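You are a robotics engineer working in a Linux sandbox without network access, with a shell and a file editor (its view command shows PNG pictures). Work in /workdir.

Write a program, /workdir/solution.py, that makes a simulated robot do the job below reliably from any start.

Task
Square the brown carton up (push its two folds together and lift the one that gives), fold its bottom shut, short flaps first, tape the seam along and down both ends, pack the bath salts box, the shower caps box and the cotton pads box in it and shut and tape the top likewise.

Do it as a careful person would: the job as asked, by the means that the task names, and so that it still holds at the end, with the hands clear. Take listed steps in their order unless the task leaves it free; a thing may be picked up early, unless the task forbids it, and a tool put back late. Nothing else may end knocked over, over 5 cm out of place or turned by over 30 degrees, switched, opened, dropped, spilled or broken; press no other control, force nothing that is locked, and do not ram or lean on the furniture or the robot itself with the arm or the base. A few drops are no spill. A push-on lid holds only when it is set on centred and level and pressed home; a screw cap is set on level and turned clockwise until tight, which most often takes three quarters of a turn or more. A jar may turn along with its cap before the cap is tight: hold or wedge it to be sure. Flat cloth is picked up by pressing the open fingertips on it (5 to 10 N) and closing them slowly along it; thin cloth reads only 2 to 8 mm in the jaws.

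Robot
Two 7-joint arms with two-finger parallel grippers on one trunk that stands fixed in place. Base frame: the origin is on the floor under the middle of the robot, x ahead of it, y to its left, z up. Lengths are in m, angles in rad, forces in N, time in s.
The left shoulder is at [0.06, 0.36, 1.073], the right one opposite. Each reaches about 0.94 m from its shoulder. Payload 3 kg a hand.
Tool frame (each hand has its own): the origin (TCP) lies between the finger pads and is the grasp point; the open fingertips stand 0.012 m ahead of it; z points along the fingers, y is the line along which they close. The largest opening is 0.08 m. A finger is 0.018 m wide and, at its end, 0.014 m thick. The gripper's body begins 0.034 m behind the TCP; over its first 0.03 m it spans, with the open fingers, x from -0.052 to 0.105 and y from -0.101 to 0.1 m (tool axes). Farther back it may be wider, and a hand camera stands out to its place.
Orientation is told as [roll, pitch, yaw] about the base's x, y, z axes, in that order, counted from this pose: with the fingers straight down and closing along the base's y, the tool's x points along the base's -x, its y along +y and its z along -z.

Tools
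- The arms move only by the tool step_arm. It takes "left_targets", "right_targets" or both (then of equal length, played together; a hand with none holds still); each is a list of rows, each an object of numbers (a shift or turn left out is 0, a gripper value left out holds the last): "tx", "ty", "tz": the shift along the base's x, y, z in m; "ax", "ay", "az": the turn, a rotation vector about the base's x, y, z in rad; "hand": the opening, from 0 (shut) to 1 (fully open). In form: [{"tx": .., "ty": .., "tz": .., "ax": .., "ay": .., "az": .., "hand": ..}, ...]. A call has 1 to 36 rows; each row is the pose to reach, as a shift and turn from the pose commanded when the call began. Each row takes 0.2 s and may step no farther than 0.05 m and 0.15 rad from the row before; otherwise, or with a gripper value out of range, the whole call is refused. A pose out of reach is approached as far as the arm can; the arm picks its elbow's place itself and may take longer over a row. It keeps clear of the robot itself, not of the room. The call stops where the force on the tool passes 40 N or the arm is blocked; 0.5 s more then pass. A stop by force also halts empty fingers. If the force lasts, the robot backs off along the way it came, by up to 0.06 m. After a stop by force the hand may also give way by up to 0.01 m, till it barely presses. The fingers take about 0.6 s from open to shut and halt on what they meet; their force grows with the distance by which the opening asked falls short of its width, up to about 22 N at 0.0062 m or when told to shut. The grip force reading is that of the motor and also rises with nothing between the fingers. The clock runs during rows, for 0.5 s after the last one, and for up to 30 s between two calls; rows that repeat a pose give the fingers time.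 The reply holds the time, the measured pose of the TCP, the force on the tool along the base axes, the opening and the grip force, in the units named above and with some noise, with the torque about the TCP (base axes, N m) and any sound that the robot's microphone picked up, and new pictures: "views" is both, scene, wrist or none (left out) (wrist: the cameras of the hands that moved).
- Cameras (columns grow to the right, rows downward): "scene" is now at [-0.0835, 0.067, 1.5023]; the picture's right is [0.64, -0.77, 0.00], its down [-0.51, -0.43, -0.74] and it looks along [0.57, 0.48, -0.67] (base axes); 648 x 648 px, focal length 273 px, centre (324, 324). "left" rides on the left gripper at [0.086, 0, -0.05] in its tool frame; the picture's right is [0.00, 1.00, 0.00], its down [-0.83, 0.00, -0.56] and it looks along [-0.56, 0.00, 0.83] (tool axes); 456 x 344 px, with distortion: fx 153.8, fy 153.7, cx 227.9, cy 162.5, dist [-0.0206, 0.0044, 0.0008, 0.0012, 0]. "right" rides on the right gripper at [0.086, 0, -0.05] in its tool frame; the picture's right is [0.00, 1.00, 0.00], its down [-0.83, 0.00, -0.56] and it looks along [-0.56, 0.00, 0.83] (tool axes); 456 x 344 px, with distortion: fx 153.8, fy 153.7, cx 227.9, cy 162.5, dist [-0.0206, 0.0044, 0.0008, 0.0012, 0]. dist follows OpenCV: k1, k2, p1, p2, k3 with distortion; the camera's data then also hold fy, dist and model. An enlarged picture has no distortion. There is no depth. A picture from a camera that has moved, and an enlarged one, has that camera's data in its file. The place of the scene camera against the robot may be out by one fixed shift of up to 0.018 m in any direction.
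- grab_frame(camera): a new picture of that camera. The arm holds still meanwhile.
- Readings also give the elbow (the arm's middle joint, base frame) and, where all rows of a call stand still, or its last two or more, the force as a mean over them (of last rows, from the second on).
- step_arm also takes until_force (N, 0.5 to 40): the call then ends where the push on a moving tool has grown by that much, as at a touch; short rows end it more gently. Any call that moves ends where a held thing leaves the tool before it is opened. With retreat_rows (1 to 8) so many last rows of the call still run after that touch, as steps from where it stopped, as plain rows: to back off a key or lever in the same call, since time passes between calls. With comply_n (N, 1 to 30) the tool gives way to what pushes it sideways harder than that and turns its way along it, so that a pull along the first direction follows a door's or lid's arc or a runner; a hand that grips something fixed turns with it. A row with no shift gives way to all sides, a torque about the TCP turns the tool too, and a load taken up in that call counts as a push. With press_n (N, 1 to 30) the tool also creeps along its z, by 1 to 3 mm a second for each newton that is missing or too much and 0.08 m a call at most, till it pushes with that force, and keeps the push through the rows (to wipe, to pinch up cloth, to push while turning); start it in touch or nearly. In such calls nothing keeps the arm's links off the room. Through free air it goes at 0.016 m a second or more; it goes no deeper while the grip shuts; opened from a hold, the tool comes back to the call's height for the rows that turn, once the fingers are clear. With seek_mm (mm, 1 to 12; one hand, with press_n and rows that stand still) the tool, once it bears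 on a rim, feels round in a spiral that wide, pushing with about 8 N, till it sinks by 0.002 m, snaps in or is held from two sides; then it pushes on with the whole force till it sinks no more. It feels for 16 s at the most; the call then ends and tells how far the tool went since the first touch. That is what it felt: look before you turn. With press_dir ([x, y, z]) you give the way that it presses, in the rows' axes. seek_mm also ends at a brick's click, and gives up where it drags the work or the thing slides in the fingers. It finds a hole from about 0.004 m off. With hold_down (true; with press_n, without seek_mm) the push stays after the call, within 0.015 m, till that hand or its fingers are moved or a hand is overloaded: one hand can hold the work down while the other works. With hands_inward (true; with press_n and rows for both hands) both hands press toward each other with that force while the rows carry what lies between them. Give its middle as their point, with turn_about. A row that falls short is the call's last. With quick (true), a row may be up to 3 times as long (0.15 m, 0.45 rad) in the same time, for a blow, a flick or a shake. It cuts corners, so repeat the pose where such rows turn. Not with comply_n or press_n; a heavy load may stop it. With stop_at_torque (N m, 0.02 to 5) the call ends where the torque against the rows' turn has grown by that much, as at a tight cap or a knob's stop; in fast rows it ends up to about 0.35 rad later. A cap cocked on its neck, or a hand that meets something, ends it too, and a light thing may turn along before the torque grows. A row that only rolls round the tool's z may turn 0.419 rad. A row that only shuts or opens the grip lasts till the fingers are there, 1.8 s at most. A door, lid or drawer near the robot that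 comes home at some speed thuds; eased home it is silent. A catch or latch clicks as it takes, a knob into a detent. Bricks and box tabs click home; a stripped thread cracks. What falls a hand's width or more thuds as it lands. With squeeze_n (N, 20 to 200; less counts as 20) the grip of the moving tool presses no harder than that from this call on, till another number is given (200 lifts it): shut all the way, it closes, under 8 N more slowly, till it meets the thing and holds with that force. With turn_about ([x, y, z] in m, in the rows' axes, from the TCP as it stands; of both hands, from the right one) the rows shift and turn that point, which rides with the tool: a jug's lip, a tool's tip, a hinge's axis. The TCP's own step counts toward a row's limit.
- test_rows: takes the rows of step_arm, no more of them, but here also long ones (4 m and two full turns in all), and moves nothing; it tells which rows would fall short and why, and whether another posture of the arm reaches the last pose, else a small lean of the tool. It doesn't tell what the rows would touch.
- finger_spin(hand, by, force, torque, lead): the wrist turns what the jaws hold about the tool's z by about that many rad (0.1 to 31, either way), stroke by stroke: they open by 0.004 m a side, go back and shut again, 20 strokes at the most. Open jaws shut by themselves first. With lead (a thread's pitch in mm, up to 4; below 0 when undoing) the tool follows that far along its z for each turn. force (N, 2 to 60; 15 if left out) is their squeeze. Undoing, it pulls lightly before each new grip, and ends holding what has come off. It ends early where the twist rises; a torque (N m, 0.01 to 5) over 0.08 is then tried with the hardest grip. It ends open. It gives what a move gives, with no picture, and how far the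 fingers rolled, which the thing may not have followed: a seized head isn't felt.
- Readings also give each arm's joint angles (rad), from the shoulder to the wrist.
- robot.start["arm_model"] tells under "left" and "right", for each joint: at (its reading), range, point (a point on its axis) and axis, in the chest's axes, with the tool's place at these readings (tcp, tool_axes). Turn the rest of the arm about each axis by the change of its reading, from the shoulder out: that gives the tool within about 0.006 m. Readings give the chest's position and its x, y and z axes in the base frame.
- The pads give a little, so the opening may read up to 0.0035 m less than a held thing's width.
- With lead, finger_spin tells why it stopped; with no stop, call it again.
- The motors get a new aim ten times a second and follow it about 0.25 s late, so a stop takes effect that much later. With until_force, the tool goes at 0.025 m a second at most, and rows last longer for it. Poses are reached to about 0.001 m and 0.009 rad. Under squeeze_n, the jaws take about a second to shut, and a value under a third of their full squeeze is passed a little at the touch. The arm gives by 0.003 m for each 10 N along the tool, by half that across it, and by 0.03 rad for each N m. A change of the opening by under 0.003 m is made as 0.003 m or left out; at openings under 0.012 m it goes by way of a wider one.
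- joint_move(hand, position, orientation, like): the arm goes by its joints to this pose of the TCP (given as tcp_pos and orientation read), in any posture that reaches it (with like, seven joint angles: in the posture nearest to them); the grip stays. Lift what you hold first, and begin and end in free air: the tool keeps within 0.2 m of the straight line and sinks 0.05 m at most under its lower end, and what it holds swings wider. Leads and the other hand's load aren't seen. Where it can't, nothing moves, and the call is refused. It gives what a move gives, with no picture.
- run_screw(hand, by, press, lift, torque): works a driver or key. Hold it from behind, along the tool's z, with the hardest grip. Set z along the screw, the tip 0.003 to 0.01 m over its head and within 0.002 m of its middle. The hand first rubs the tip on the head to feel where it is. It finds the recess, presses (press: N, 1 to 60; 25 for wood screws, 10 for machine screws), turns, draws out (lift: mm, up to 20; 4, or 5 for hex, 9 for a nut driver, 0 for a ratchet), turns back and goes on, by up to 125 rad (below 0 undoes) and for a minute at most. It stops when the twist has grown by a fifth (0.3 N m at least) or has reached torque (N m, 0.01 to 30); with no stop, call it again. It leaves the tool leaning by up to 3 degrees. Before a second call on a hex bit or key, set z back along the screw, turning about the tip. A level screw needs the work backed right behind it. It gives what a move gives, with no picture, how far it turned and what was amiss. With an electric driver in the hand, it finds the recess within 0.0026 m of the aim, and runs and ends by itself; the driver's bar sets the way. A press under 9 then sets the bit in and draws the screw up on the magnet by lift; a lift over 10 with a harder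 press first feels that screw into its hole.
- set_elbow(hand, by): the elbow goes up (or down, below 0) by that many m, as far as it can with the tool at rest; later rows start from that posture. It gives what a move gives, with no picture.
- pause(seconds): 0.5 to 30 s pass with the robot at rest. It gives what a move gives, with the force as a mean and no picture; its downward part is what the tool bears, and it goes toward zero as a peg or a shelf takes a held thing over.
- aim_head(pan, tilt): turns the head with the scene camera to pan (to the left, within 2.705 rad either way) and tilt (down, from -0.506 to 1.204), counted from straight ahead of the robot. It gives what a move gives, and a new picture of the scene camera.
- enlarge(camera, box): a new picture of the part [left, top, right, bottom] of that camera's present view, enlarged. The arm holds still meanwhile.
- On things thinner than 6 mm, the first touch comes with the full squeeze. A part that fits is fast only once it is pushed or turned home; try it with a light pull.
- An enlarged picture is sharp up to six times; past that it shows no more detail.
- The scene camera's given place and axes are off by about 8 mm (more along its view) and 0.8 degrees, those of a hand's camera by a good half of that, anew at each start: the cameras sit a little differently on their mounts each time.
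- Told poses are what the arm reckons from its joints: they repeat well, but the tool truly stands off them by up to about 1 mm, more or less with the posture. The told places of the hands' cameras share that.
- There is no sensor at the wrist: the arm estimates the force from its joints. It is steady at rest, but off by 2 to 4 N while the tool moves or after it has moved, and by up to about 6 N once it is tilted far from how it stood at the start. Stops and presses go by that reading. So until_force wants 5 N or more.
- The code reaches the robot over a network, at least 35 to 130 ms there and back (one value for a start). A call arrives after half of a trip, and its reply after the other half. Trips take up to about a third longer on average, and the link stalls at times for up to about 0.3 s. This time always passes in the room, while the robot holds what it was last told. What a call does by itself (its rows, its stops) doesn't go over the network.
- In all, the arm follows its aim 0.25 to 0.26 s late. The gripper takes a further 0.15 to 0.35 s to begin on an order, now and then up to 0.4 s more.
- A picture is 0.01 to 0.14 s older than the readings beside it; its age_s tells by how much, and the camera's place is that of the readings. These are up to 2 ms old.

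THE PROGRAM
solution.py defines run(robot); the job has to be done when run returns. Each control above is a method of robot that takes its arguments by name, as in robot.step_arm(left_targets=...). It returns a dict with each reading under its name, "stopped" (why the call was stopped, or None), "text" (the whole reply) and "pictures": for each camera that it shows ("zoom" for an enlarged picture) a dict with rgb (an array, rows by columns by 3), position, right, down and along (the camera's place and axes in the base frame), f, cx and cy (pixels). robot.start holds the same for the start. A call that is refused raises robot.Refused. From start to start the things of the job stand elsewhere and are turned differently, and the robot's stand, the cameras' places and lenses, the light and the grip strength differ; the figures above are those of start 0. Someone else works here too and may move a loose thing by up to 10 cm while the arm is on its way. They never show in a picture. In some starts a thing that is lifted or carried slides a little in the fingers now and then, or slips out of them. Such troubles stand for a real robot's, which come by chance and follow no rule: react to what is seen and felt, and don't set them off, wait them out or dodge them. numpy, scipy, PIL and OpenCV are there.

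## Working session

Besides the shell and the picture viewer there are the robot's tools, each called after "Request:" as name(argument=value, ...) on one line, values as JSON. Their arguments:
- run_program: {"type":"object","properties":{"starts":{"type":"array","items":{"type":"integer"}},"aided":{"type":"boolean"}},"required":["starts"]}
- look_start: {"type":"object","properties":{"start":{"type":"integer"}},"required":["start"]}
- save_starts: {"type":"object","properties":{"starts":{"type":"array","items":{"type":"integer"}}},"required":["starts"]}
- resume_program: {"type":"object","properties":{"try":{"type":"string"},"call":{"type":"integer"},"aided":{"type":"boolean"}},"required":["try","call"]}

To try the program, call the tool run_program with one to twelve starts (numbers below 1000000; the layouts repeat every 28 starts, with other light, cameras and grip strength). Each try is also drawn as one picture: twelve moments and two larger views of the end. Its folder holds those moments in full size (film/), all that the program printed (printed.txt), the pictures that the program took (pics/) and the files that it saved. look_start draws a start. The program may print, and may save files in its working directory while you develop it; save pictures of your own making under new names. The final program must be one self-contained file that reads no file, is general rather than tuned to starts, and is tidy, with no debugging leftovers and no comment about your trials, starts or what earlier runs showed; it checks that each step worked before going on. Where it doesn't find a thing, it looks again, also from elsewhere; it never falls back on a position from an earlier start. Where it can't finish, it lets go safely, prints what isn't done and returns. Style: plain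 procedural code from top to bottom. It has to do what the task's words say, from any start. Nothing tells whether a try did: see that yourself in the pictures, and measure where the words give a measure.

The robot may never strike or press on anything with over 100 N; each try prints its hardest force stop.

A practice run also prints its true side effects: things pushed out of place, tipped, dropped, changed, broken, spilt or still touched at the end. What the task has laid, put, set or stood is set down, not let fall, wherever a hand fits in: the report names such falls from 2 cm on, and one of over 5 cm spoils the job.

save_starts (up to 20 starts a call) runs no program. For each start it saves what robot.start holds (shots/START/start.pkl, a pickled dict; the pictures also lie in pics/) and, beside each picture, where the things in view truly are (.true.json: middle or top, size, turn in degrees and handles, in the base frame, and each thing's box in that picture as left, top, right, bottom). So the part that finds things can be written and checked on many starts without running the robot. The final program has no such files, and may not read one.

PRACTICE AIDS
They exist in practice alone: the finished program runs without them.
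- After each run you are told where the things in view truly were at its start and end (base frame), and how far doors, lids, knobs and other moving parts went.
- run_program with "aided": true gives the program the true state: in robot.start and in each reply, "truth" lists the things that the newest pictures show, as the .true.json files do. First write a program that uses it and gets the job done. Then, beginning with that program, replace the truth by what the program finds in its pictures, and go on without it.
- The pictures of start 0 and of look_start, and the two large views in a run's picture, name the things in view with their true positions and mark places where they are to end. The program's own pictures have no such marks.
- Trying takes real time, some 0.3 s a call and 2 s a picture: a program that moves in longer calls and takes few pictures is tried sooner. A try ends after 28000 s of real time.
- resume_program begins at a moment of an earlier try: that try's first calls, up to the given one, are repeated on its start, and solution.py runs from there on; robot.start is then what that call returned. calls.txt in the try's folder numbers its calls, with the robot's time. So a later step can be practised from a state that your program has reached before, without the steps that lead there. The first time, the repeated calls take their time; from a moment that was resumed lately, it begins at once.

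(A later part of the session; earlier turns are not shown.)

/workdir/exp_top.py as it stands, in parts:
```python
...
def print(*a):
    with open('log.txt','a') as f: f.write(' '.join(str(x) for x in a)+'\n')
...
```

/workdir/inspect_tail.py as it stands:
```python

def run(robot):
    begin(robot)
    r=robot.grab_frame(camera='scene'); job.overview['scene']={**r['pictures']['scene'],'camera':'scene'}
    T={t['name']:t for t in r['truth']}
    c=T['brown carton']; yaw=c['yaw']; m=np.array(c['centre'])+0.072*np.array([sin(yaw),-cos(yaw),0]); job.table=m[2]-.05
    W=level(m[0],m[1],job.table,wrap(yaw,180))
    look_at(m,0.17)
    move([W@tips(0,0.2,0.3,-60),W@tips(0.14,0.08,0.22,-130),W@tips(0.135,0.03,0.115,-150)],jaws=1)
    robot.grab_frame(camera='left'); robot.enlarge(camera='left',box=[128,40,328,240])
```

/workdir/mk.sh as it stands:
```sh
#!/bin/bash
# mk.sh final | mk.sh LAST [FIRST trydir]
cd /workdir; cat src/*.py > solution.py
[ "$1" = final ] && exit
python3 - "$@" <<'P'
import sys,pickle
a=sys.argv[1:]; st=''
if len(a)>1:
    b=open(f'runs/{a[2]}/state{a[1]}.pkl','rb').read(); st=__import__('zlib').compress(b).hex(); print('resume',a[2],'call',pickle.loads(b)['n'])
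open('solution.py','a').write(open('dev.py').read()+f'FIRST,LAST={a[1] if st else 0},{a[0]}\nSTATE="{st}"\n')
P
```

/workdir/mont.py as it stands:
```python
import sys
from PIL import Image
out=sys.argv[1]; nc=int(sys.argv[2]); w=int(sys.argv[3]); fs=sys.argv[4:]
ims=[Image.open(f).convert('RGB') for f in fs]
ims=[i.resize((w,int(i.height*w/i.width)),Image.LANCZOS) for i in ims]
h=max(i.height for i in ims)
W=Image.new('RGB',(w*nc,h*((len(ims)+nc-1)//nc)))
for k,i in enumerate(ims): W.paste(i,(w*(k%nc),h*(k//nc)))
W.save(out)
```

View /workdir/pics/m.png

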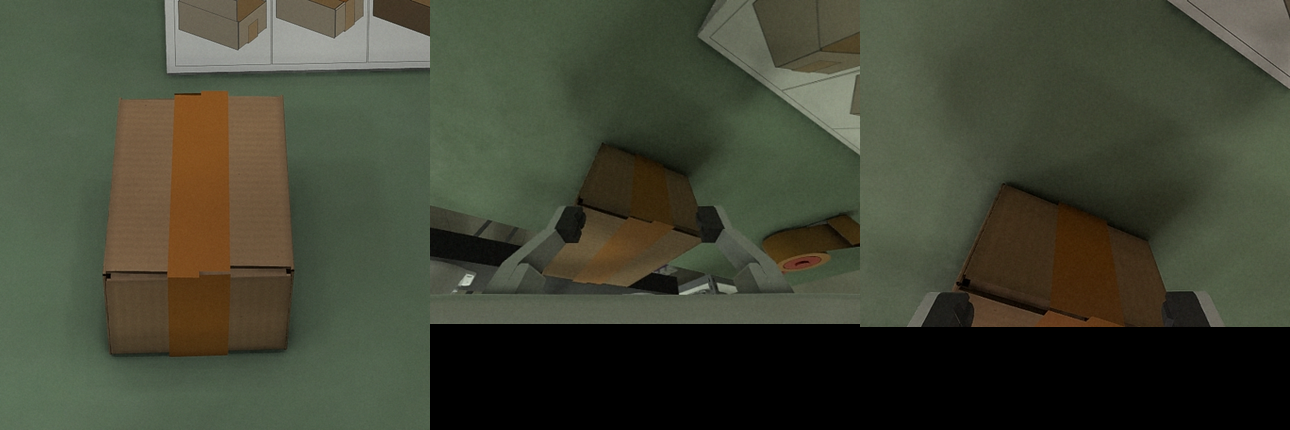

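```bash
cd /workdir && ./mk.sh final && python3 lint.py && cp -r src src_110
```

```text
unused set()
undefined set()
long []
1495 lines
```

Request:
run_program(starts=[125,126,127,128,129,130,131,132,133,134,135,136])

```text
start 125: the program ran to its end; ended at 719 s after 348 calls; force stops 0; side effects: none; picture: runs/110_start125/film.png
truly, at the start (base frame, m): brown carton middle [0.657, -0.141, 0.735], turned -77.0 degrees; bath salts box middle [0.578, 0.057, 0.759], turned -108.0 degrees; brown carton inside top [0.616, -0.151, 0.807], turned -77.0 degrees; shower caps box middle [0.668, 0.213, 0.75], turned -118.0 degrees; cotton pads box middle [0.684, 0.069, 0.761], turned 17.0 degrees; brown carton back bottom flap middle [0.608, -0.297, 0.744], turned to 0.0 degrees (shut 90.0, open 0.0); brown carton back wall middle [0.69, -0.277, 0.744], turned to 178.0 degrees (shut 90.0, open 0.0); brown carton front bottom flap middle [0.576, -0.161, 0.735], turned to 0.0 degrees (shut 90.0, open 0.0); brown carton left bottom flap middle [0.571, -0.126, 0.742], turned to 0.0 degrees (shut 90.0, open 0.0); brown carton back top flap middle [0.771, -0.258, 0.744], turned to 0.0 degrees (shut 90.0, open 0.0); red tape gun middle [0.762, -0.513, 0.763], turned 34.0 degrees; brown carton left wall middle [0.649, -0.107, 0.742], turned to 2.0 degrees (shut 90.0, open 0.0); brown carton front top flap middle [0.739, -0.122, 0.735], turned to 0.0 degrees (shut 90.0, open 0.0); brown carton left top flap middle [0.727, -0.088, 0.742], turned to 0.0 degrees (shut 90.0, open 0.0)
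truly, at the end (base frame, m): brown carton middle [0.634, -0.072, 0.784], turned -180.0 degrees; bath salts box middle [0.683, -0.002, 0.766], turned -3.0 degrees; shower caps box middle [0.682, 0.007, 0.807], turned 0.0 degrees; cotton pads box middle [0.585, -0.006, 0.768], turned -177.0 degrees; red tape gun middle [0.759, -0.507, 0.763], turned 33.0 degrees; brown carton back top flap middle [0.628, 0.036, 0.832], turned to 90.3 degrees (shut 90.0, open 0.0); brown carton front top flap middle [0.634, -0.036, 0.832], turned to 90.2 degrees (shut 90.0, open 0.0)
truly, parts that move: brown carton back bottom flap turns from 90 (shut) to 0 (open) degrees: 0 at the start, 0 to 90.4 on the way, 90 at the end; brown carton back wall turns from 90 (shut) to 0 (open) degrees: 178 at the start, 47 to 178 on the way, 92.8 at the end; brown carton front bottom flap turns from 90 (shut) to 0 (open) degrees: 0 at the start, 0 to 90.5 on the way, 90 at the end; brown carton left bottom flap turns from 90 (shut) to 0 (open) degrees: 0 at the start, 0 to 157.6 on the way, 89.7 at the end; brown carton back top flap turns from 90 (shut) to 0 (open) degrees: 0 at the start, -88.2 to 90.3 on the way, 90.3 at the end; brown carton left wall turns from 90 (shut) to 0 (open) degrees: 2 at the start, 2 to 133 on the way, 87.2 at the end; brown carton front top flap turns from 90 (shut) to 0 (open) degrees: 0 at the start, -88.2 to 90.3 on the way, 90.2 at the end; brown carton left top flap turns from 90 (shut) to 0 (open) degrees: 0 at the start, 0 to 93.4 on the way, 90 at the end
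The carton is packed, and taped at the bottom and the top.

start 126: the program ran to its end; ended at 762 s after 377 calls; force stops 0; side effects: none; picture: runs/110_start126/film.png
truly, at the start (base frame, m): brown carton middle [0.659, -0.011, 0.746], turned -91.0 degrees; bath salts box middle [0.495, 0.181, 0.77], turned -110.0 degrees; brown carton inside top [0.617, -0.01, 0.818], turned -91.0 degrees; shower caps box middle [0.786, 0.263, 0.761], turned 165.0 degrees; cotton pads box middle [0.651, 0.192, 0.772], turned 157.0 degrees; brown carton back bottom flap middle [0.574, -0.15, 0.755], turned to 0.0 degrees (shut 90.0, open 0.0); brown carton back wall middle [0.658, -0.151, 0.755], turned to 178.0 degrees (shut 90.0, open 0.0); brown carton back top flap middle [0.741, -0.152, 0.755], turned to 0.0 degrees (shut 90.0, open 0.0); brown carton front bottom flap middle [0.575, -0.01, 0.746], turned to 0.0 degrees (shut 90.0, open 0.0); brown carton left bottom flap middle [0.579, 0.025, 0.753], turned to 0.0 degrees (shut 90.0, open 0.0); brown carton left wall middle [0.659, 0.024, 0.753], turned to 2.0 degrees (shut 90.0, open 0.0); brown carton front top flap middle [0.743, -0.012, 0.746], turned to 0.0 degrees (shut 90.0, open 0.0); brown carton left top flap middle [0.739, 0.024, 0.753], turned to 0.0 degrees (shut 90.0, open 0.0); red tape gun middle [0.761, -0.449, 0.774], turned 25.0 degrees
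truly, at the end (base frame, m): brown carton middle [0.634, -0.069, 0.795], turned 180.0 degrees; bath salts box middle [0.684, 0.0, 0.777], turned -1.0 degrees; shower caps box middle [0.682, 0.006, 0.818], turned 180.0 degrees; cotton pads box middle [0.584, 0.0, 0.779], turned 0.0 degrees; red tape gun middle [0.759, -0.445, 0.774], turned 25.0 degrees; brown carton back top flap middle [0.628, 0.038, 0.843], turned to 90.3 degrees (shut 90.0, open 0.0); brown carton back wall middle [0.628, 0.074, 0.795], turned to 92.7 degrees (shut 90.0, open 0.0); brown carton front top flap middle [0.634, -0.034, 0.843], turned to 90.3 degrees (shut 90.0, open 0.0)
truly, parts that move: brown carton back bottom flap turns from 90 (shut) to 0 (open) degrees: 0 at the start, 0 to 90.4 on the way, 90 at the end; brown carton back wall turns from 90 (shut) to 0 (open) degrees: 178 at the start, 46.9 to 178 on the way, 92.7 at the end; brown carton back top flap turns from 90 (shut) to 0 (open) degrees: 0 at the start, -88.6 to 90.3 on the way, 90.3 at the end; brown carton front bottom flap turns from 90 (shut) to 0 (open) degrees: 0 at the start, -0.1 to 90.4 on the way, 90 at the end; brown carton left bottom flap turns from 90 (shut) to 0 (open) degrees: 0 at the start, 0 to 154.7 on the way, 89.7 at the end; brown carton left wall turns from 90 (shut) to 0 (open) degrees: 2 at the start, 2 to 133.1 on the way, 87.3 at the end; brown carton front top flap turns from 90 (shut) to 0 (open) degrees: 0 at the start, -67.2 to 90.3 on the way, 90.3 at the end; brown carton left top flap turns from 90 (shut) to 0 (open) degrees: 0 at the start, 0 to 93.1 on the way, 90 at the end
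The carton is packed, and taped at the bottom and the top.

start 127: the program ran to its end; ended at 842 s after 421 calls; force stops 0; side effects: none; picture: runs/110_start127/film.png
truly, at the start (base frame, m): brown carton middle [0.718, -0.211, 0.735], turned -100.0 degrees; bath salts box middle [0.757, 0.215, 0.759], turned -137.0 degrees; brown carton inside top [0.676, -0.204, 0.807], turned -100.0 degrees; shower caps box middle [0.691, 0.049, 0.75], turned 39.0 degrees; cotton pads box middle [0.867, -0.005, 0.761], turned -70.0 degrees; brown carton back bottom flap middle [0.612, -0.335, 0.744], turned to 0.0 degrees (shut 90.0, open 0.0); brown carton back wall middle [0.694, -0.349, 0.744], turned to 178.0 degrees (shut 90.0, open 0.0); brown carton front bottom flap middle [0.635, -0.197, 0.735], turned to 0.0 degrees (shut 90.0, open 0.0); brown carton left bottom flap middle [0.645, -0.163, 0.742], turned to 0.0 degrees (shut 90.0, open 0.0); brown carton left wall middle [0.724, -0.176, 0.742], turned to 2.0 degrees (shut 90.0, open 0.0); brown carton back top flap middle [0.777, -0.363, 0.744], turned to 0.0 degrees (shut 90.0, open 0.0); brown carton front top flap middle [0.8, -0.225, 0.735], turned to 0.0 degrees (shut 90.0, open 0.0); brown carton left top flap middle [0.802, -0.19, 0.742], turned to 0.0 degrees (shut 90.0, open 0.0)
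truly, at the end (base frame, m): brown carton middle [0.698, 0.061, 0.783], turned -8.0 degrees; bath salts box middle [0.742, -0.018, 0.766], turned 172.0 degrees; shower caps box middle [0.739, -0.024, 0.807], turned -8.0 degrees; cotton pads box middle [0.645, -0.007, 0.768], turned 172.0 degrees; brown carton front top flap middle [0.693, 0.026, 0.831], turned to 90.3 degrees (shut 90.0, open 0.0); brown carton back top flap middle [0.689, -0.047, 0.831], turned to 90.3 degrees (shut 90.0, open 0.0)
truly, parts that move: brown carton back bottom flap turns from 90 (shut) to 0 (open) degrees: 0 at the start, 0 to 90.4 on the way, 90 at the end; brown carton back wall turns from 90 (shut) to 0 (open) degrees: 178 at the start, 47 to 178 on the way, 92.7 at the end; brown carton front bottom flap turns from 90 (shut) to 0 (open) degrees: 0 at the start, -0.4 to 90.5 on the way, 90 at the end; brown carton left bottom flap turns from 90 (shut) to 0 (open) degrees: 0 at the start, 0 to 158.2 on the way, 89.7 at the end; brown carton left wall turns from 90 (shut) to 0 (open) degrees: 2 at the start, 2 to 133 on the way, 87.3 at the end; brown carton back top flap turns from 90 (shut) to 0 (open) degrees: 0 at the start, -88.7 to 90.3 on the way, 90.3 at the end; brown carton front top flap turns from 90 (shut) to 0 (open) degrees: 0 at the start, -65.9 to 90.3 on the way, 90.3 at the end; brown carton left top flap turns from 90 (shut) to 0 (open) degrees: 0 at the start, 0 to 116.3 on the way, 90 at the end
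The carton is packed, and taped at the bottom and the top.

start 128: the program ran to its end; ended at 764 s after 372 calls; force stops 1, the hardest at 58 N; side effects: none; picture: runs/110_start128/film.png
truly, at the start (base frame, m): brown carton middle [0.693, -0.146, 0.736], turned -97.0 degrees; bath salts box middle [0.627, 0.09, 0.759], turned 158.0 degrees; brown carton inside top [0.652, -0.141, 0.807], turned -97.0 degrees; shower caps box middle [0.636, 0.223, 0.75], turned 13.0 degrees; cotton pads box middle [0.779, 0.185, 0.761], turned -93.0 degrees; brown carton back bottom flap middle [0.594, -0.276, 0.744], turned to 0.0 degrees (shut 90.0, open 0.0); brown carton back wall middle [0.677, -0.285, 0.744], turned to 178.0 degrees (shut 90.0, open 0.0); brown carton back top flap middle [0.76, -0.295, 0.744], turned to 0.0 degrees (shut 90.0, open 0.0); red tape gun middle [0.72, -0.474, 0.763], turned 9.0 degrees; brown carton front bottom flap middle [0.61, -0.137, 0.736], turned to 0.0 degrees (shut 90.0, open 0.0); brown carton left bottom flap middle [0.618, -0.102, 0.742], turned to 0.0 degrees (shut 90.0, open 0.0); brown carton left wall middle [0.698, -0.112, 0.742], turned to 2.0 degrees (shut 90.0, open 0.0); brown carton front top flap middle [0.777, -0.156, 0.736], turned to 0.0 degrees (shut 90.0, open 0.0); brown carton left top flap middle [0.777, -0.121, 0.742], turned to 0.0 degrees (shut 90.0, open 0.0)
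truly, at the end (base frame, m): brown carton middle [0.636, -0.072, 0.784], turned -180.0 degrees; bath salts box middle [0.685, -0.001, 0.766], turned -179.0 degrees; shower caps box middle [0.683, -0.006, 0.807], turned 1.0 degrees; cotton pads box middle [0.586, -0.004, 0.768], turned -180.0 degrees; red tape gun middle [0.722, -0.472, 0.763], turned 9.0 degrees; brown carton back top flap middle [0.629, 0.035, 0.832], turned to 90.3 degrees (shut 90.0, open 0.0); brown carton front top flap middle [0.636, -0.037, 0.832], turned to 90.3 degrees (shut 90.0, open 0.0); brown carton back wall middle [0.629, 0.071, 0.784], turned to 92.8 degrees (shut 90.0, open 0.0)
truly, parts that move: brown carton back bottom flap turns from 90 (shut) to 0 (open) degrees: 0 at the start, 0 to 90.4 on the way, 90 at the end; brown carton back wall turns from 90 (shut) to 0 (open) degrees: 178 at the start, 46.3 to 178 on the way, 92.8 at the end; brown carton back top flap turns from 90 (shut) to 0 (open) degrees: 0 at the start, -89 to 90.3 on the way, 90.3 at the end; brown carton front bottom flap turns from 90 (shut) to 0 (open) degrees: 0 at the start, 0 to 90.4 on the way, 90 at the end; brown carton left bottom flap turns from 90 (shut) to 0 (open) degrees: 0 at the start, 0 to 153.8 on the way, 89.7 at the end; brown carton left wall turns from 90 (shut) to 0 (open) degrees: 2 at the start, 2 to 133.7 on the way, 87.2 at the end; brown carton front top flap turns from 90 (shut) to 0 (open) degrees: 0 at the start, -68.1 to 90.3 on the way, 90.3 at the end; brown carton left top flap turns from 90 (shut) to 0 (open) degrees: 0 at the start, 0 to 93.2 on the way, 89.9 at the end
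The carton is packed, and taped at the bottom and the top.

start 129: the program ran to its end; ended at 761 s after 370 calls; force stops 0; side effects: none; picture: runs/110_start129/film.png
truly, at the start (base frame, m): brown carton middle [0.604, -0.347, 0.749], turned -74.0 degrees; bath salts box middle [0.72, 0.155, 0.772], turned 47.0 degrees; brown carton inside top [0.564, -0.358, 0.821], turned -74.0 degrees; shower caps box middle [0.867, -0.086, 0.763], turned -9.0 degrees; cotton pads box middle [0.64, -0.108, 0.774], turned 27.0 degrees; brown carton front bottom flap middle [0.524, -0.37, 0.749], turned to 0.0 degrees (shut 90.0, open 0.0); brown carton left bottom flap middle [0.518, -0.335, 0.755], turned to 0.0 degrees (shut 90.0, open 0.0); brown carton back bottom flap middle [0.562, -0.504, 0.758], turned to 0.0 degrees (shut 90.0, open 0.0); brown carton left wall middle [0.594, -0.313, 0.755], turned to 2.0 degrees (shut 90.0, open 0.0); brown carton back wall middle [0.643, -0.481, 0.758], turned to 178.0 degrees (shut 90.0, open 0.0); brown carton left top flap middle [0.671, -0.291, 0.755], turned to 0.0 degrees (shut 90.0, open 0.0); brown carton front top flap middle [0.685, -0.324, 0.749], turned to 0.0 degrees (shut 90.0, open 0.0); brown carton back top flap middle [0.723, -0.458, 0.758], turned to 0.0 degrees (shut 90.0, open 0.0)
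truly, at the end (base frame, m): brown carton middle [0.619, -0.012, 0.797], turned 4.0 degrees; bath salts box middle [0.677, -0.082, 0.779], turned 4.0 degrees; shower caps box middle [0.676, -0.075, 0.82], turned 4.0 degrees; cotton pads box middle [0.576, -0.091, 0.782], turned -176.0 degrees; brown carton front top flap middle [0.621, -0.047, 0.845], turned to 90.3 degrees (shut 90.0, open 0.0)
truly, parts that move: brown carton front bottom flap turns from 90 (shut) to 0 (open) degrees: 0 at the start, -0.2 to 90.5 on the way, 90 at the end; brown carton left bottom flap turns from 90 (shut) to 0 (open) degrees: 0 at the start, 0 to 152.8 on the way, 89.7 at the end; brown carton back bottom flap turns from 90 (shut) to 0 (open) degrees: 0 at the start, 0 to 90.5 on the way, 90 at the end; brown carton left wall turns from 90 (shut) to 0 (open) degrees: 2 at the start, 2 to 133.5 on the way, 88.9 at the end; brown carton back wall turns from 90 (shut) to 0 (open) degrees: 178 at the start, 46.5 to 178 on the way, 91.1 at the end; brown carton left top flap turns from 90 (shut) to 0 (open) degrees: 0 at the start, 0 to 116.2 on the way, 90 at the end; brown carton front top flap turns from 90 (shut) to 0 (open) degrees: 0 at the start, -88 to 90.3 on the way, 90.3 at the end; brown carton back top flap turns from 90 (shut) to 0 (open) degrees: 0 at the start, -89 to 90.2 on the way, 90.2 at the end
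The carton is packed, and taped at the bottom and the top.

start 130: the program ran to its end; ended at 795 s after 375 calls; force stops 0; side effects: none; picture: runs/110_start130/film.png
truly, at the start (base frame, m): brown carton middle [0.667, -0.239, 0.75], turned -123.0 degrees; bath salts box middle [0.544, 0.004, 0.773], turned 43.0 degrees; brown carton inside top [0.632, -0.216, 0.822], turned -123.0 degrees; shower caps box middle [0.74, 0.032, 0.764], turned 3.0 degrees; cotton pads box middle [0.731, -0.048, 0.775], turned -14.0 degrees; brown carton back wall middle [0.591, -0.356, 0.759], turned to 178.0 degrees (shut 90.0, open 0.0); brown carton back bottom flap middle [0.52, -0.311, 0.759], turned to 0.0 degrees (shut 90.0, open 0.0); brown carton back top flap middle [0.661, -0.402, 0.759], turned to 0.0 degrees (shut 90.0, open 0.0); red tape gun middle [0.615, -0.616, 0.777], turned 17.0 degrees; brown carton front bottom flap middle [0.597, -0.193, 0.75], turned to 0.0 degrees (shut 90.0, open 0.0); brown carton front top flap middle [0.737, -0.285, 0.75], turned to 0.0 degrees (shut 90.0, open 0.0); brown carton left wall middle [0.686, -0.209, 0.757], turned to 2.0 degrees (shut 90.0, open 0.0); brown carton left bottom flap middle [0.619, -0.166, 0.757], turned to 0.0 degrees (shut 90.0, open 0.0); brown carton left top flap middle [0.753, -0.253, 0.757], turned to 0.0 degrees (shut 90.0, open 0.0)
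truly, at the end (base frame, m): brown carton middle [0.636, -0.07, 0.798], turned 180.0 degrees; bath salts box middle [0.686, 0.001, 0.781], turned 0.0 degrees; shower caps box middle [0.684, 0.007, 0.822], turned 0.0 degrees; cotton pads box middle [0.588, -0.001, 0.783], turned 180.0 degrees; red tape gun middle [0.615, -0.611, 0.777], turned 16.0 degrees; brown carton back top flap middle [0.63, 0.037, 0.846], turned to 90.3 degrees (shut 90.0, open 0.0); brown carton front top flap middle [0.636, -0.035, 0.846], turned to 90.3 degrees (shut 90.0, open 0.0)
truly, parts that move: brown carton back wall turns from 90 (shut) to 0 (open) degrees: 178 at the start, 46.6 to 178 on the way, 92.8 at the end; brown carton back bottom flap turns from 90 (shut) to 0 (open) degrees: 0 at the start, 0 to 90.4 on the way, 90 at the end; brown carton back top flap turns from 90 (shut) to 0 (open) degrees: 0 at the start, -89 to 90.3 on the way, 90.3 at the end; brown carton front bottom flap turns from 90 (shut) to 0 (open) degrees: 0 at the start, -0.1 to 90.4 on the way, 90 at the end; brown carton front top flap turns from 90 (shut) to 0 (open) degrees: 0 at the start, -66.6 to 90.3 on the way, 90.3 at the end; brown carton left wall turns from 90 (shut) to 0 (open) degrees: 2 at the start, 2 to 133.4 on the way, 87.2 at the end; brown carton left bottom flap turns from 90 (shut) to 0 (open) degrees: 0 at the start, 0 to 154.9 on the way, 89.7 at the end; brown carton left top flap turns from 90 (shut) to 0 (open) degrees: 0 at the start, 0 to 93.3 on the way, 90 at the end
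The carton is packed, and taped at the bottom and the top.

start 131: the program ran to its end; ended at 738 s after 365 calls; force stops 0; side effects: none; picture: runs/110_start131/film.png
truly, at the start (base frame, m): brown carton middle [0.71, -0.013, 0.743], turned -93.0 degrees; bath salts box middle [0.647, 0.186, 0.766], turned 106.0 degrees; brown carton inside top [0.668, -0.011, 0.814], turned -93.0 degrees; shower caps box middle [0.738, 0.254, 0.757], turned 147.0 degrees; cotton pads box middle [0.876, 0.204, 0.768], turned -23.0 degrees; brown carton back bottom flap middle [0.619, -0.148, 0.751], turned to 0.0 degrees (shut 90.0, open 0.0); brown carton back wall middle [0.702, -0.153, 0.751], turned to 178.0 degrees (shut 90.0, open 0.0); brown carton back top flap middle [0.786, -0.158, 0.751], turned to 0.0 degrees (shut 90.0, open 0.0); brown carton front bottom flap middle [0.627, -0.008, 0.743], turned to 0.0 degrees (shut 90.0, open 0.0); brown carton left bottom flap middle [0.633, 0.026, 0.749], turned to 0.0 degrees (shut 90.0, open 0.0); brown carton left wall middle [0.712, 0.022, 0.749], turned to 2.0 degrees (shut 90.0, open 0.0); red tape gun middle [0.85, -0.337, 0.77], turned 14.0 degrees; brown carton front top flap middle [0.794, -0.018, 0.743], turned to 0.0 degrees (shut 90.0, open 0.0); brown carton left top flap middle [0.792, 0.017, 0.749], turned to 0.0 degrees (shut 90.0, open 0.0)
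truly, at the end (base frame, m): brown carton middle [0.633, -0.07, 0.791], turned 180.0 degrees; bath salts box middle [0.683, 0.001, 0.773], turned 179.0 degrees; shower caps box middle [0.681, -0.006, 0.814], turned 179.0 degrees; cotton pads box middle [0.581, 0.0, 0.775], turned 180.0 degrees; brown carton back top flap middle [0.627, 0.038, 0.839], turned to 90.3 degrees (shut 90.0, open 0.0); brown carton back wall middle [0.627, 0.074, 0.791], turned to 92.7 degrees (shut 90.0, open 0.0); brown carton front top flap middle [0.633, -0.034, 0.839], turned to 90.3 degrees (shut 90.0, open 0.0)
truly, parts that move: brown carton back bottom flap turns from 90 (shut) to 0 (open) degrees: 0 at the start, 0 to 90.4 on the way, 90 at the end; brown carton back wall turns from 90 (shut) to 0 (open) degrees: 178 at the start, 47.3 to 178 on the way, 92.7 at the end; brown carton back top flap turns from 90 (shut) to 0 (open) degrees: 0 at the start, -88.5 to 90.3 on the way, 90.3 at the end; brown carton front bottom flap turns from 90 (shut) to 0 (open) degrees: 0 at the start, -0.2 to 90.5 on the way, 90 at the end; brown carton left bottom flap turns from 90 (shut) to 0 (open) degrees: 0 at the start, 0 to 157.6 on the way, 89.7 at the end; brown carton left wall turns from 90 (shut) to 0 (open) degrees: 2 at the start, 2 to 132.7 on the way, 87.2 at the end; brown carton front top flap turns from 90 (shut) to 0 (open) degrees: 0 at the start, -66.2 to 90.3 on the way, 90.3 at the end; brown carton left top flap turns from 90 (shut) to 0 (open) degrees: 0 at the start, 0 to 93.3 on the way, 89.9 at the end
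The carton is packed, and taped at the bottom and the top.

start 132: the program ran to its end; ended at 771 s after 374 calls; force stops 0; side effects: none; picture: runs/110_start132/film.png
truly, at the start (base frame, m): brown carton middle [0.709, -0.12, 0.746], turned -96.0 degrees; bath salts box middle [0.674, 0.093, 0.769], turned -123.0 degrees; brown carton inside top [0.667, -0.116, 0.818], turned -96.0 degrees; shower caps box middle [0.708, 0.252, 0.76], turned 159.0 degrees; cotton pads box middle [0.86, 0.141, 0.771], turned 135.0 degrees; brown carton back bottom flap middle [0.612, -0.251, 0.755], turned to 0.0 degrees (shut 90.0, open 0.0); brown carton back wall middle [0.695, -0.26, 0.755], turned to 178.0 degrees (shut 90.0, open 0.0); brown carton front bottom flap middle [0.626, -0.112, 0.746], turned to 0.0 degrees (shut 90.0, open 0.0); brown carton left bottom flap middle [0.633, -0.078, 0.752], turned to 0.0 degrees (shut 90.0, open 0.0); brown carton left wall middle [0.713, -0.086, 0.752], turned to 2.0 degrees (shut 90.0, open 0.0); brown carton back top flap middle [0.779, -0.268, 0.755], turned to 0.0 degrees (shut 90.0, open 0.0); brown carton front top flap middle [0.793, -0.129, 0.746], turned to 0.0 degrees (shut 90.0, open 0.0); brown carton left top flap middle [0.792, -0.093, 0.752], turned to 0.0 degrees (shut 90.0, open 0.0); red tape gun middle [0.741, -0.507, 0.773], turned 35.0 degrees
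truly, at the end (base frame, m): brown carton middle [0.633, -0.069, 0.794], turned -179.0 degrees; shower caps box middle [0.68, -0.002, 0.817], turned -180.0 degrees; cotton pads box middle [0.583, -0.002, 0.778], turned -1.0 degrees; red tape gun middle [0.737, -0.506, 0.773], turned 35.0 degrees; brown carton back top flap middle [0.626, 0.039, 0.842], turned to 90.3 degrees (shut 90.0, open 0.0); brown carton back wall middle [0.625, 0.075, 0.794], turned to 92.7 degrees (shut 90.0, open 0.0)
truly, parts that move: brown carton back bottom flap turns from 90 (shut) to 0 (open) degrees: 0 at the start, 0 to 90.5 on the way, 90 at the end; brown carton back wall turns from 90 (shut) to 0 (open) degrees: 178 at the start, 46.7 to 178 on the way, 92.7 at the end; brown carton front bottom flap turns from 90 (shut) to 0 (open) degrees: 0 at the start, 0 to 90.4 on the way, 90 at the end; brown carton left bottom flap turns from 90 (shut) to 0 (open) degrees: 0 at the start, 0 to 154.4 on the way, 89.7 at the end; brown carton left wall turns from 90 (shut) to 0 (open) degrees: 2 at the start, 2 to 133.3 on the way, 87.3 at the end; brown carton back top flap turns from 90 (shut) to 0 (open) degrees: 0 at the start, -89.1 to 90.3 on the way, 90.3 at the end; brown carton front top flap turns from 90 (shut) to 0 (open) degrees: 0 at the start, -66.9 to 90.3 on the way, 90.3 at the end; brown carton left top flap turns from 90 (shut) to 0 (open) degrees: 0 at the start, 0 to 93.1 on the way, 90 at the end
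The carton is packed, and taped at the bottom and the top.

start 133: the program ran to its end; ended at 688 s after 329 calls; force stops 1, the hardest at 40 N; side effects: none; picture: runs/110_start133/film.png
truly, at the start (base frame, m): bath salts box middle [0.573, 0.207, 0.77], turned -72.0 degrees; brown carton inside top [0.655, -0.034, 0.819], turned -99.0 degrees; shower caps box middle [0.554, 0.362, 0.761], turned -92.0 degrees; cotton pads box middle [0.728, 0.231, 0.772], turned -113.0 degrees; brown carton back bottom flap middle [0.593, -0.166, 0.756], turned to 0.0 degrees (shut 90.0, open 0.0); brown carton right bottom flap middle [0.592, -0.201, 0.749], turned to -0.0 degrees (shut 90.0, open 0.0); brown carton back wall middle [0.676, -0.179, 0.756], turned to 178.0 degrees (shut 90.0, open 0.0); brown carton front bottom flap middle [0.614, -0.028, 0.747], turned to 0.0 degrees (shut 90.0, open 0.0); brown carton back top flap middle [0.759, -0.191, 0.756], turned to 0.0 degrees (shut 90.0, open 0.0); brown carton left bottom flap middle [0.623, 0.006, 0.753], turned to 0.0 degrees (shut 90.0, open 0.0); brown carton left wall middle [0.702, -0.006, 0.753], turned to 2.0 degrees (shut 90.0, open 0.0); brown carton front top flap middle [0.78, -0.053, 0.747], turned to 0.0 degrees (shut 90.0, open 0.0); red tape gun middle [0.729, -0.391, 0.774], turned 25.0 degrees; brown carton left top flap middle [0.781, -0.017, 0.753], turned to 0.0 degrees (shut 90.0, open 0.0); leaflet middle [1.005, -0.078, 0.878], turned -89.0 degrees
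truly, at the end (base frame, m): brown carton middle [0.636, -0.038, 0.795], turned -177.0 degrees; shower caps box middle [0.681, 0.039, 0.818], turned 3.0 degrees; cotton pads box middle [0.583, 0.029, 0.779], turned -177.0 degrees; red tape gun middle [0.727, -0.39, 0.774], turned 25.0 degrees; brown carton back top flap middle [0.624, 0.069, 0.843], turned to 90.3 degrees (shut 90.0, open 0.0); brown carton front top flap middle [0.634, -0.003, 0.843], turned to 90.3 degrees (shut 90.0, open 0.0); brown carton back wall middle [0.622, 0.105, 0.795], turned to 92.7 degrees (shut 90.0, open 0.0)
truly, parts that move: brown carton back bottom flap turns from 90 (shut) to 0 (open) degrees: 0 at the start, 0 to 90.4 on the way, 90 at the end; brown carton right bottom flap turns from 90 (shut) to 0 (open) degrees: -0 at the start, -0 to 154.3 on the way, 89.7 at the end; brown carton back wall turns from 90 (shut) to 0 (open) degrees: 178 at the start, 47.2 to 178 on the way, 92.7 at the end; brown carton front bottom flap turns from 90 (shut) to 0 (open) degrees: 0 at the start, -0.1 to 90.5 on the way, 90 at the end; brown carton back top flap turns from 90 (shut) to 0 (open) degrees: 0 at the start, -88.8 to 90.3 on the way, 90.3 at the end; brown carton left bottom flap turns from 90 (shut) to 0 (open) degrees: 0 at the start, 0 to 154.9 on the way, 89.7 at the end; brown carton left wall turns from 90 (shut) to 0 (open) degrees: 2 at the start, 2 to 132.8 on the way, 87.3 at the end; brown carton front top flap turns from 90 (shut) to 0 (open) degrees: 0 at the start, -65.7 to 90.3 on the way, 90.3 at the end
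The carton is packed, and taped at the bottom and the top.

start 134: the program ran to its end; ended at 855 s after 425 calls; force stops 0; side effects: none; picture: runs/110_start134/film.png
truly, at the start (base frame, m): brown carton middle [0.713, -0.351, 0.749], turned -73.0 degrees; bath salts box middle [0.769, -0.097, 0.772], turned 121.0 degrees; brown carton inside top [0.673, -0.363, 0.821], turned -73.0 degrees; shower caps box middle [0.785, 0.062, 0.763], turned 11.0 degrees; cotton pads box middle [0.906, -0.104, 0.774], turned 134.0 degrees; brown carton left bottom flap middle [0.627, -0.341, 0.755], turned to 0.0 degrees (shut 90.0, open 0.0); brown carton front bottom flap middle [0.633, -0.375, 0.749], turned to 0.0 degrees (shut 90.0, open 0.0); brown carton left wall middle [0.703, -0.318, 0.755], turned to 2.0 degrees (shut 90.0, open 0.0); brown carton back bottom flap middle [0.674, -0.509, 0.758], turned to 0.0 degrees (shut 90.0, open 0.0); brown carton back wall middle [0.754, -0.485, 0.758], turned to 178.0 degrees (shut 90.0, open 0.0); brown carton left top flap middle [0.78, -0.295, 0.755], turned to 0.0 degrees (shut 90.0, open 0.0); brown carton front top flap middle [0.794, -0.327, 0.749], turned to 0.0 degrees (shut 90.0, open 0.0)
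truly, at the end (base frame, m): brown carton middle [0.64, -0.038, 0.797], turned 0.0 degrees; shower caps box middle [0.692, -0.111, 0.82], turned -1.0 degrees; cotton pads box middle [0.595, -0.113, 0.781], turned -1.0 degrees; brown carton front top flap middle [0.64, -0.074, 0.845], turned to 90.3 degrees (shut 90.0, open 0.0)
truly, parts that move: brown carton left bottom flap turns from 90 (shut) to 0 (open) degrees: 0 at the start, 0 to 154.9 on the way, 89.7 at the end; brown carton front bottom flap turns from 90 (shut) to 0 (open) degrees: 0 at the start, -0.1 to 90.5 on the way, 90 at the end; brown carton left wall turns from 90 (shut) to 0 (open) degrees: 2 at the start, 2 to 132.4 on the way, 88.3 at the end; brown carton back bottom flap turns from 90 (shut) to 0 (open) degrees: 0 at the start, 0 to 90.4 on the way, 90 at the end; brown carton back wall turns from 90 (shut) to 0 (open) degrees: 178 at the start, 47.6 to 178 on the way, 91.7 at the end; brown carton left top flap turns from 90 (shut) to 0 (open) degrees: 0 at the start, 0 to 116.3 on the way, 90 at the end; brown carton front top flap turns from 90 (shut) to 0 (open) degrees: 0 at the start, -88.5 to 90.3 on the way, 90.3 at the end; brown carton back top flap turns from 90 (shut) to 0 (open) degrees: 0 at the start, -88.5 to 90.3 on the way, 90.3 at the end
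The carton is packed, and taped at the bottom and the top.

start 135: the program ran to its end; ended at 768 s after 384 calls; force stops 0; side effects: none; picture: runs/110_start135/film.png
truly, at the start (base frame, m): brown carton middle [0.601, -0.017, 0.743], turned -2.0 degrees; bath salts box middle [0.731, 0.353, 0.766], turned -9.0 degrees; brown carton inside top [0.6, -0.059, 0.814], turned -2.0 degrees; shower caps box middle [0.628, 0.212, 0.757], turned -74.0 degrees; cotton pads box middle [0.75, 0.226, 0.768], turned 36.0 degrees; brown carton back bottom flap middle [0.739, -0.105, 0.751], turned to 0.0 degrees (shut 90.0, open 0.0); brown carton front bottom flap middle [0.599, -0.101, 0.743], turned to 0.0 degrees (shut 90.0, open 0.0); brown carton left bottom flap middle [0.564, -0.096, 0.749], turned to 0.0 degrees (shut 90.0, open 0.0); brown carton back wall middle [0.741, -0.021, 0.751], turned to 178.0 degrees (shut 90.0, open 0.0); brown carton left wall middle [0.566, -0.016, 0.749], turned to 2.0 degrees (shut 90.0, open 0.0); brown carton back top flap middle [0.744, 0.062, 0.751], turned to 0.0 degrees (shut 90.0, open 0.0); brown carton front top flap middle [0.604, 0.066, 0.743], turned to 0.0 degrees (shut 90.0, open 0.0); brown carton left top flap middle [0.568, 0.064, 0.749], turned to 0.0 degrees (shut 90.0, open 0.0); red tape gun middle [0.76, -0.378, 0.77], turned -1.0 degrees; leaflet middle [0.994, 0.062, 0.874], turned -66.0 degrees
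truly, at the end (base frame, m): brown carton middle [0.636, 0.06, 0.791], turned -2.0 degrees; shower caps box middle [0.684, -0.016, 0.814], turned -3.0 degrees; cotton pads box middle [0.587, -0.014, 0.775], turned 179.0 degrees; red tape gun middle [0.758, -0.373, 0.77], turned 0.0 degrees; brown carton back top flap middle [0.632, -0.048, 0.839], turned to 90.3 degrees (shut 90.0, open 0.0); brown carton front top flap middle [0.635, 0.025, 0.839], turned to 90.3 degrees (shut 90.0, open 0.0)
truly, parts that move: brown carton back bottom flap turns from 90 (shut) to 0 (open) degrees: 0 at the start, 0 to 90.6 on the way, 90.1 at the end; brown carton front bottom flap turns from 90 (shut) to 0 (open) degrees: 0 at the start, 0 to 90.6 on the way, 90.1 at the end; brown carton left bottom flap turns from 90 (shut) to 0 (open) degrees: 0 at the start, 0 to 154.9 on the way, 89.7 at the end; brown carton back wall turns from 90 (shut) to 0 (open) degrees: 178 at the start, 47.5 to 178 on the way, 90.3 at the end; brown carton left wall turns from 90 (shut) to 0 (open) degrees: 2 at the start, 2 to 132.5 on the way, 89.7 at the end; brown carton back top flap turns from 90 (shut) to 0 (open) degrees: 0 at the start, -88.6 to 90.3 on the way, 90.3 at the end; brown carton front top flap turns from 90 (shut) to 0 (open) degrees: 0 at the start, -88.6 to 90.3 on the way, 90.3 at the end; brown carton left top flap turns from 90 (shut) to 0 (open) degrees: 0 at the start, 0 to 116.3 on the way, 90 at the end
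The carton is packed, and taped at the bottom and the top.

start 136: the program ran to its end; ended at 748 s after 363 calls; force stops 0; side effects: none; picture: runs/110_start136/film.png
truly, at the start (base frame, m): brown carton middle [0.614, -0.174, 0.743], turned -54.0 degrees; bath salts box middle [0.587, 0.235, 0.766], turned 30.0 degrees; brown carton inside top [0.58, -0.199, 0.815], turned -54.0 degrees; shower caps box middle [0.744, 0.204, 0.757], turned -137.0 degrees; cotton pads box middle [0.637, 0.118, 0.768], turned -79.0 degrees; brown carton left bottom flap middle [0.529, -0.192, 0.749], turned to 0.0 degrees (shut 90.0, open 0.0); brown carton front bottom flap middle [0.546, -0.223, 0.743], turned to 0.0 degrees (shut 90.0, open 0.0); brown carton left wall middle [0.594, -0.146, 0.749], turned to 2.0 degrees (shut 90.0, open 0.0); brown carton back bottom flap middle [0.628, -0.337, 0.752], turned to 0.0 degrees (shut 90.0, open 0.0); brown carton left top flap middle [0.659, -0.099, 0.749], turned to 0.0 degrees (shut 90.0, open 0.0); brown carton back wall middle [0.696, -0.288, 0.752], turned to 178.0 degrees (shut 90.0, open 0.0); brown carton front top flap middle [0.682, -0.125, 0.743], turned to 0.0 degrees (shut 90.0, open 0.0); brown carton back top flap middle [0.764, -0.239, 0.752], turned to 0.0 degrees (shut 90.0, open 0.0)
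truly, at the end (base frame, m): brown carton middle [0.634, -0.072, 0.791], turned 180.0 degrees; bath salts box middle [0.679, -0.003, 0.773], turned -8.0 degrees; shower caps box middle [0.683, -0.001, 0.814], turned 179.0 degrees; cotton pads box middle [0.584, -0.004, 0.775], turned 179.0 degrees; red tape gun middle [0.711, -0.535, 0.77], turned 7.0 degrees; brown carton back top flap middle [0.628, 0.036, 0.839], turned to 90.3 degrees (shut 90.0, open 0.0); brown carton front top flap middle [0.634, -0.036, 0.839], turned to 90.3 degrees (shut 90.0, open 0.0)
truly, parts that move: brown carton left bottom flap turns from 90 (shut) to 0 (open) degrees: 0 at the start, 0 to 152.9 on the way, 89.7 at the end; brown carton front bottom flap turns from 90 (shut) to 0 (open) degrees: 0 at the start, -0.2 to 90.4 on the way, 90 at the end; brown carton left wall turns from 90 (shut) to 0 (open) degrees: 2 at the start, 2 to 132.9 on the way, 87.3 at the end; brown carton back bottom flap turns from 90 (shut) to 0 (open) degrees: 0 at the start, 0 to 90.5 on the way, 90 at the end; brown carton left top flap turns from 90 (shut) to 0 (open) degrees: 0 at the start, 0 to 93.2 on the way, 90 at the end; brown carton back wall turns from 90 (shut) to 0 (open) degrees: 178 at the start, 47.1 to 178 on the way, 92.7 at the end; brown carton front top flap turns from 90 (shut) to 0 (open) degrees: 0 at the start, -88 to 90.3 on the way, 90.3 at the end; brown carton back top flap turns from 90 (shut) to 0 (open) degrees: 0 at the start, -88.2 to 90.3 on the way, 90.3 at the end
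The carton is packed, and taped at the bottom and the top.
```

```bash
cd /workdir && cp solution.py solution_110.py && cat > ends.sh <<'E'
#!/bin/bash
# montage of the last seam picture of each try of a run
python3 mont.py pics/m.png 4 300 $(for d in runs/$1_start*; do ls $d/pics/*_zoom.png | tail -2 | head -1; done)
E
chmod +x ends.sh && ./ends.sh 110 && cat > odd.py <<'E'
# compare a try's call sequence with a clean dev try's, print the extra calls with the step's name
import sys,difflib,numpy as np
def seq(d):
    L=[l.split() for l in open(d+'/calls.txt')]; t=[0]+[float(l[1]) for l in L]
    return [(l[3],t[i+1]-t[i]) for i,l in enumerate(L)]
ref='runs/107_start119'; A=seq(ref); names={int(l.split()[0]):l[:110].strip() for l in open(ref+'/trace.txt')}
for d in sys.argv[1:]:
    B=seq(d); n,m=len(A),len(B); C=np.zeros((n+1,m+1)); C[:,0]=np.arange(n+1); C[0]=np.arange(m+1)
    cost=lambda a,b: 3 if a[0]!=b[0] else min(1.5,abs(a[1]-b[1])/(0.5+0.3*a[1]))
    for i in range(n):
        for j in range(m): C[i+1,j+1]=min(C[i,j]+cost(A[i],B[j]),C[i,j+1]+(.2 if A[i][0]=='set_elbow' else 1),C[i+1,j]+(.2 if B[j][0]=='set_elbow' else 1))
    i,j,out=n,m,[]
    while i and j:
        if abs(C[i,j]-C[i-1,j-1]-cost(A[i-1],B[j-1]))<1e-9: i-=1;j-=1
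        elif abs(C[i,j]-C[i,j-1]-(.2 if B[j-1][0]=='set_elbow' else 1))<1e-9:
            if B[j-1][0]=='step_arm': out.append((j,i))
            j-=1
        else: i-=1
    print(d); g={}
    for j,i in out[::-1]: g.setdefault(i,[]).append(j)
    for i in g: print('  ',g[i][0],'x%d'%len(g[i]),'after',names.get(i,names.get(i-1,names.get(i-2))))
E
python3 odd.py runs/110_start128 runs/110_start133 runs/102_start117 runs/098_start103
```

```text
runs/110_start128
   152 x1 after 149 grip_handle:1075 L(500,380,1098) f(-1,0,0) o80.1/0 R(703,-599,772) f(2,-1,-1) o22.2/10 w93 b:90,94,49,49 t
   166 x1 after 162 roll_to:1238 L(564,-2,928) f(-3,0,18) o78.6/0 R(782,0,1073) f(2,1,-2) o21.9/32 w93 b:90,94,90,90 t:0,0,1,0
   218 x1 after 213 pick_box:777 L(632,396,817) f(0,-1,-2) o49.2/18 R(500,-380,1098) f(0,-1,-1) o80.1/0 w93 b:90,92,90,90 t:0,
   253 x4 after 245 pick_box:777 L(566,300,818) f(0,0,-1) o52.5/17 R(500,-380,1098) f(1,0,-2) o80.1/0 w93 b:90,92,90,90 t:0,0,
   259 x1 after 246 put_in:1419 L(599,251,927) f(-1,0,1) o50.4/0 R(500,-380,1098) f(1,0,-2) o80.1/0 w93 b:90,92,90,90 t:0,0,-4
runs/110_start133
   144 x1 after 162 roll_to:1238 L(564,-2,928) f(-3,0,18) o78.6/0 R(782,0,1073) f(2,1,-2) o21.9/32 w93 b:90,94,90,90 t:0,0,1,0
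   289 x1 after 317 lay_strip:1262 L(501,380,1098) f(0,0,0) o80.1/0 R(702,-597,802) f(-1,0,-5) o21.9/31 w93 b:89,89,90,90 t:88
runs/102_start117
   53 x6 after 50 withdraw:255 L(500,380,1099) f(-1,0,0) o70.2/0 R(430,-500,1162) f(0,0,0) o23.7/0 w178 b:0,0,0,0 t:0,0,0,0
   78 x9 after 64 withdraw:255 L(500,380,1099) f(0,0,-1) o72.0/0 R(430,-500,1162) f(1,1,-1) o23.7/0 w178 b:0,0,0,0 t:0,0,0,0
   194 x1 after 173 roll_to:1238 L(674,47,930) f(0,2,16) o48.0/0 R(346,2,923) f(-6,1,-1) o21.9/32 w93 b:91,94,90,90 t:0,0,1,0
runs/098_start103
   63 x1 after 61 park_box:787 L(575,300,811) f(-1,0,-1) o53.1/18 R(430,-501,1162) f(1,-1,0) o23.7/0 w178 b:0,0,0,0 t:0,0,0,0
   65 x6 after 62 park_box:788 L(575,301,795) f(0,0,1) o53.1/18 R(430,-501,1162) f(1,0,0) o23.7/0 w178 b:0,0,0,0 t:0,0,0,0
   77 x2 after 64 withdraw:255 L(500,380,1099) f(0,0,-1) o72.0/0 R(430,-500,1162) f(1,1,-1) o23.7/0 w178 b:0,0,0,0 t:0,0,0,0
   156 x1 after 148 grip_handle:1074 L(500,380,1098) f(-1,-1,0) o80.1/0 R(703,-600,771) f(0,0,0) o31.8/0 w93 b:90,94,49,49 t:0
   181 x2 after 172 roll_to:1238 L(674,47,930) f(0,2,16) o48.0/0 R(346,3,950) f(-5,0,-2) o21.9/32 w93 b:91,94,90,90 t:0,0,1,0
   186 x1 after 175 roll_to:1238 L(674,47,930) f(0,3,16) o48.0/0 R(423,2,1136) f(0,-2,-2) o21.9/32 w93 b:91,94,90,90 t:0,0,1,0
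```

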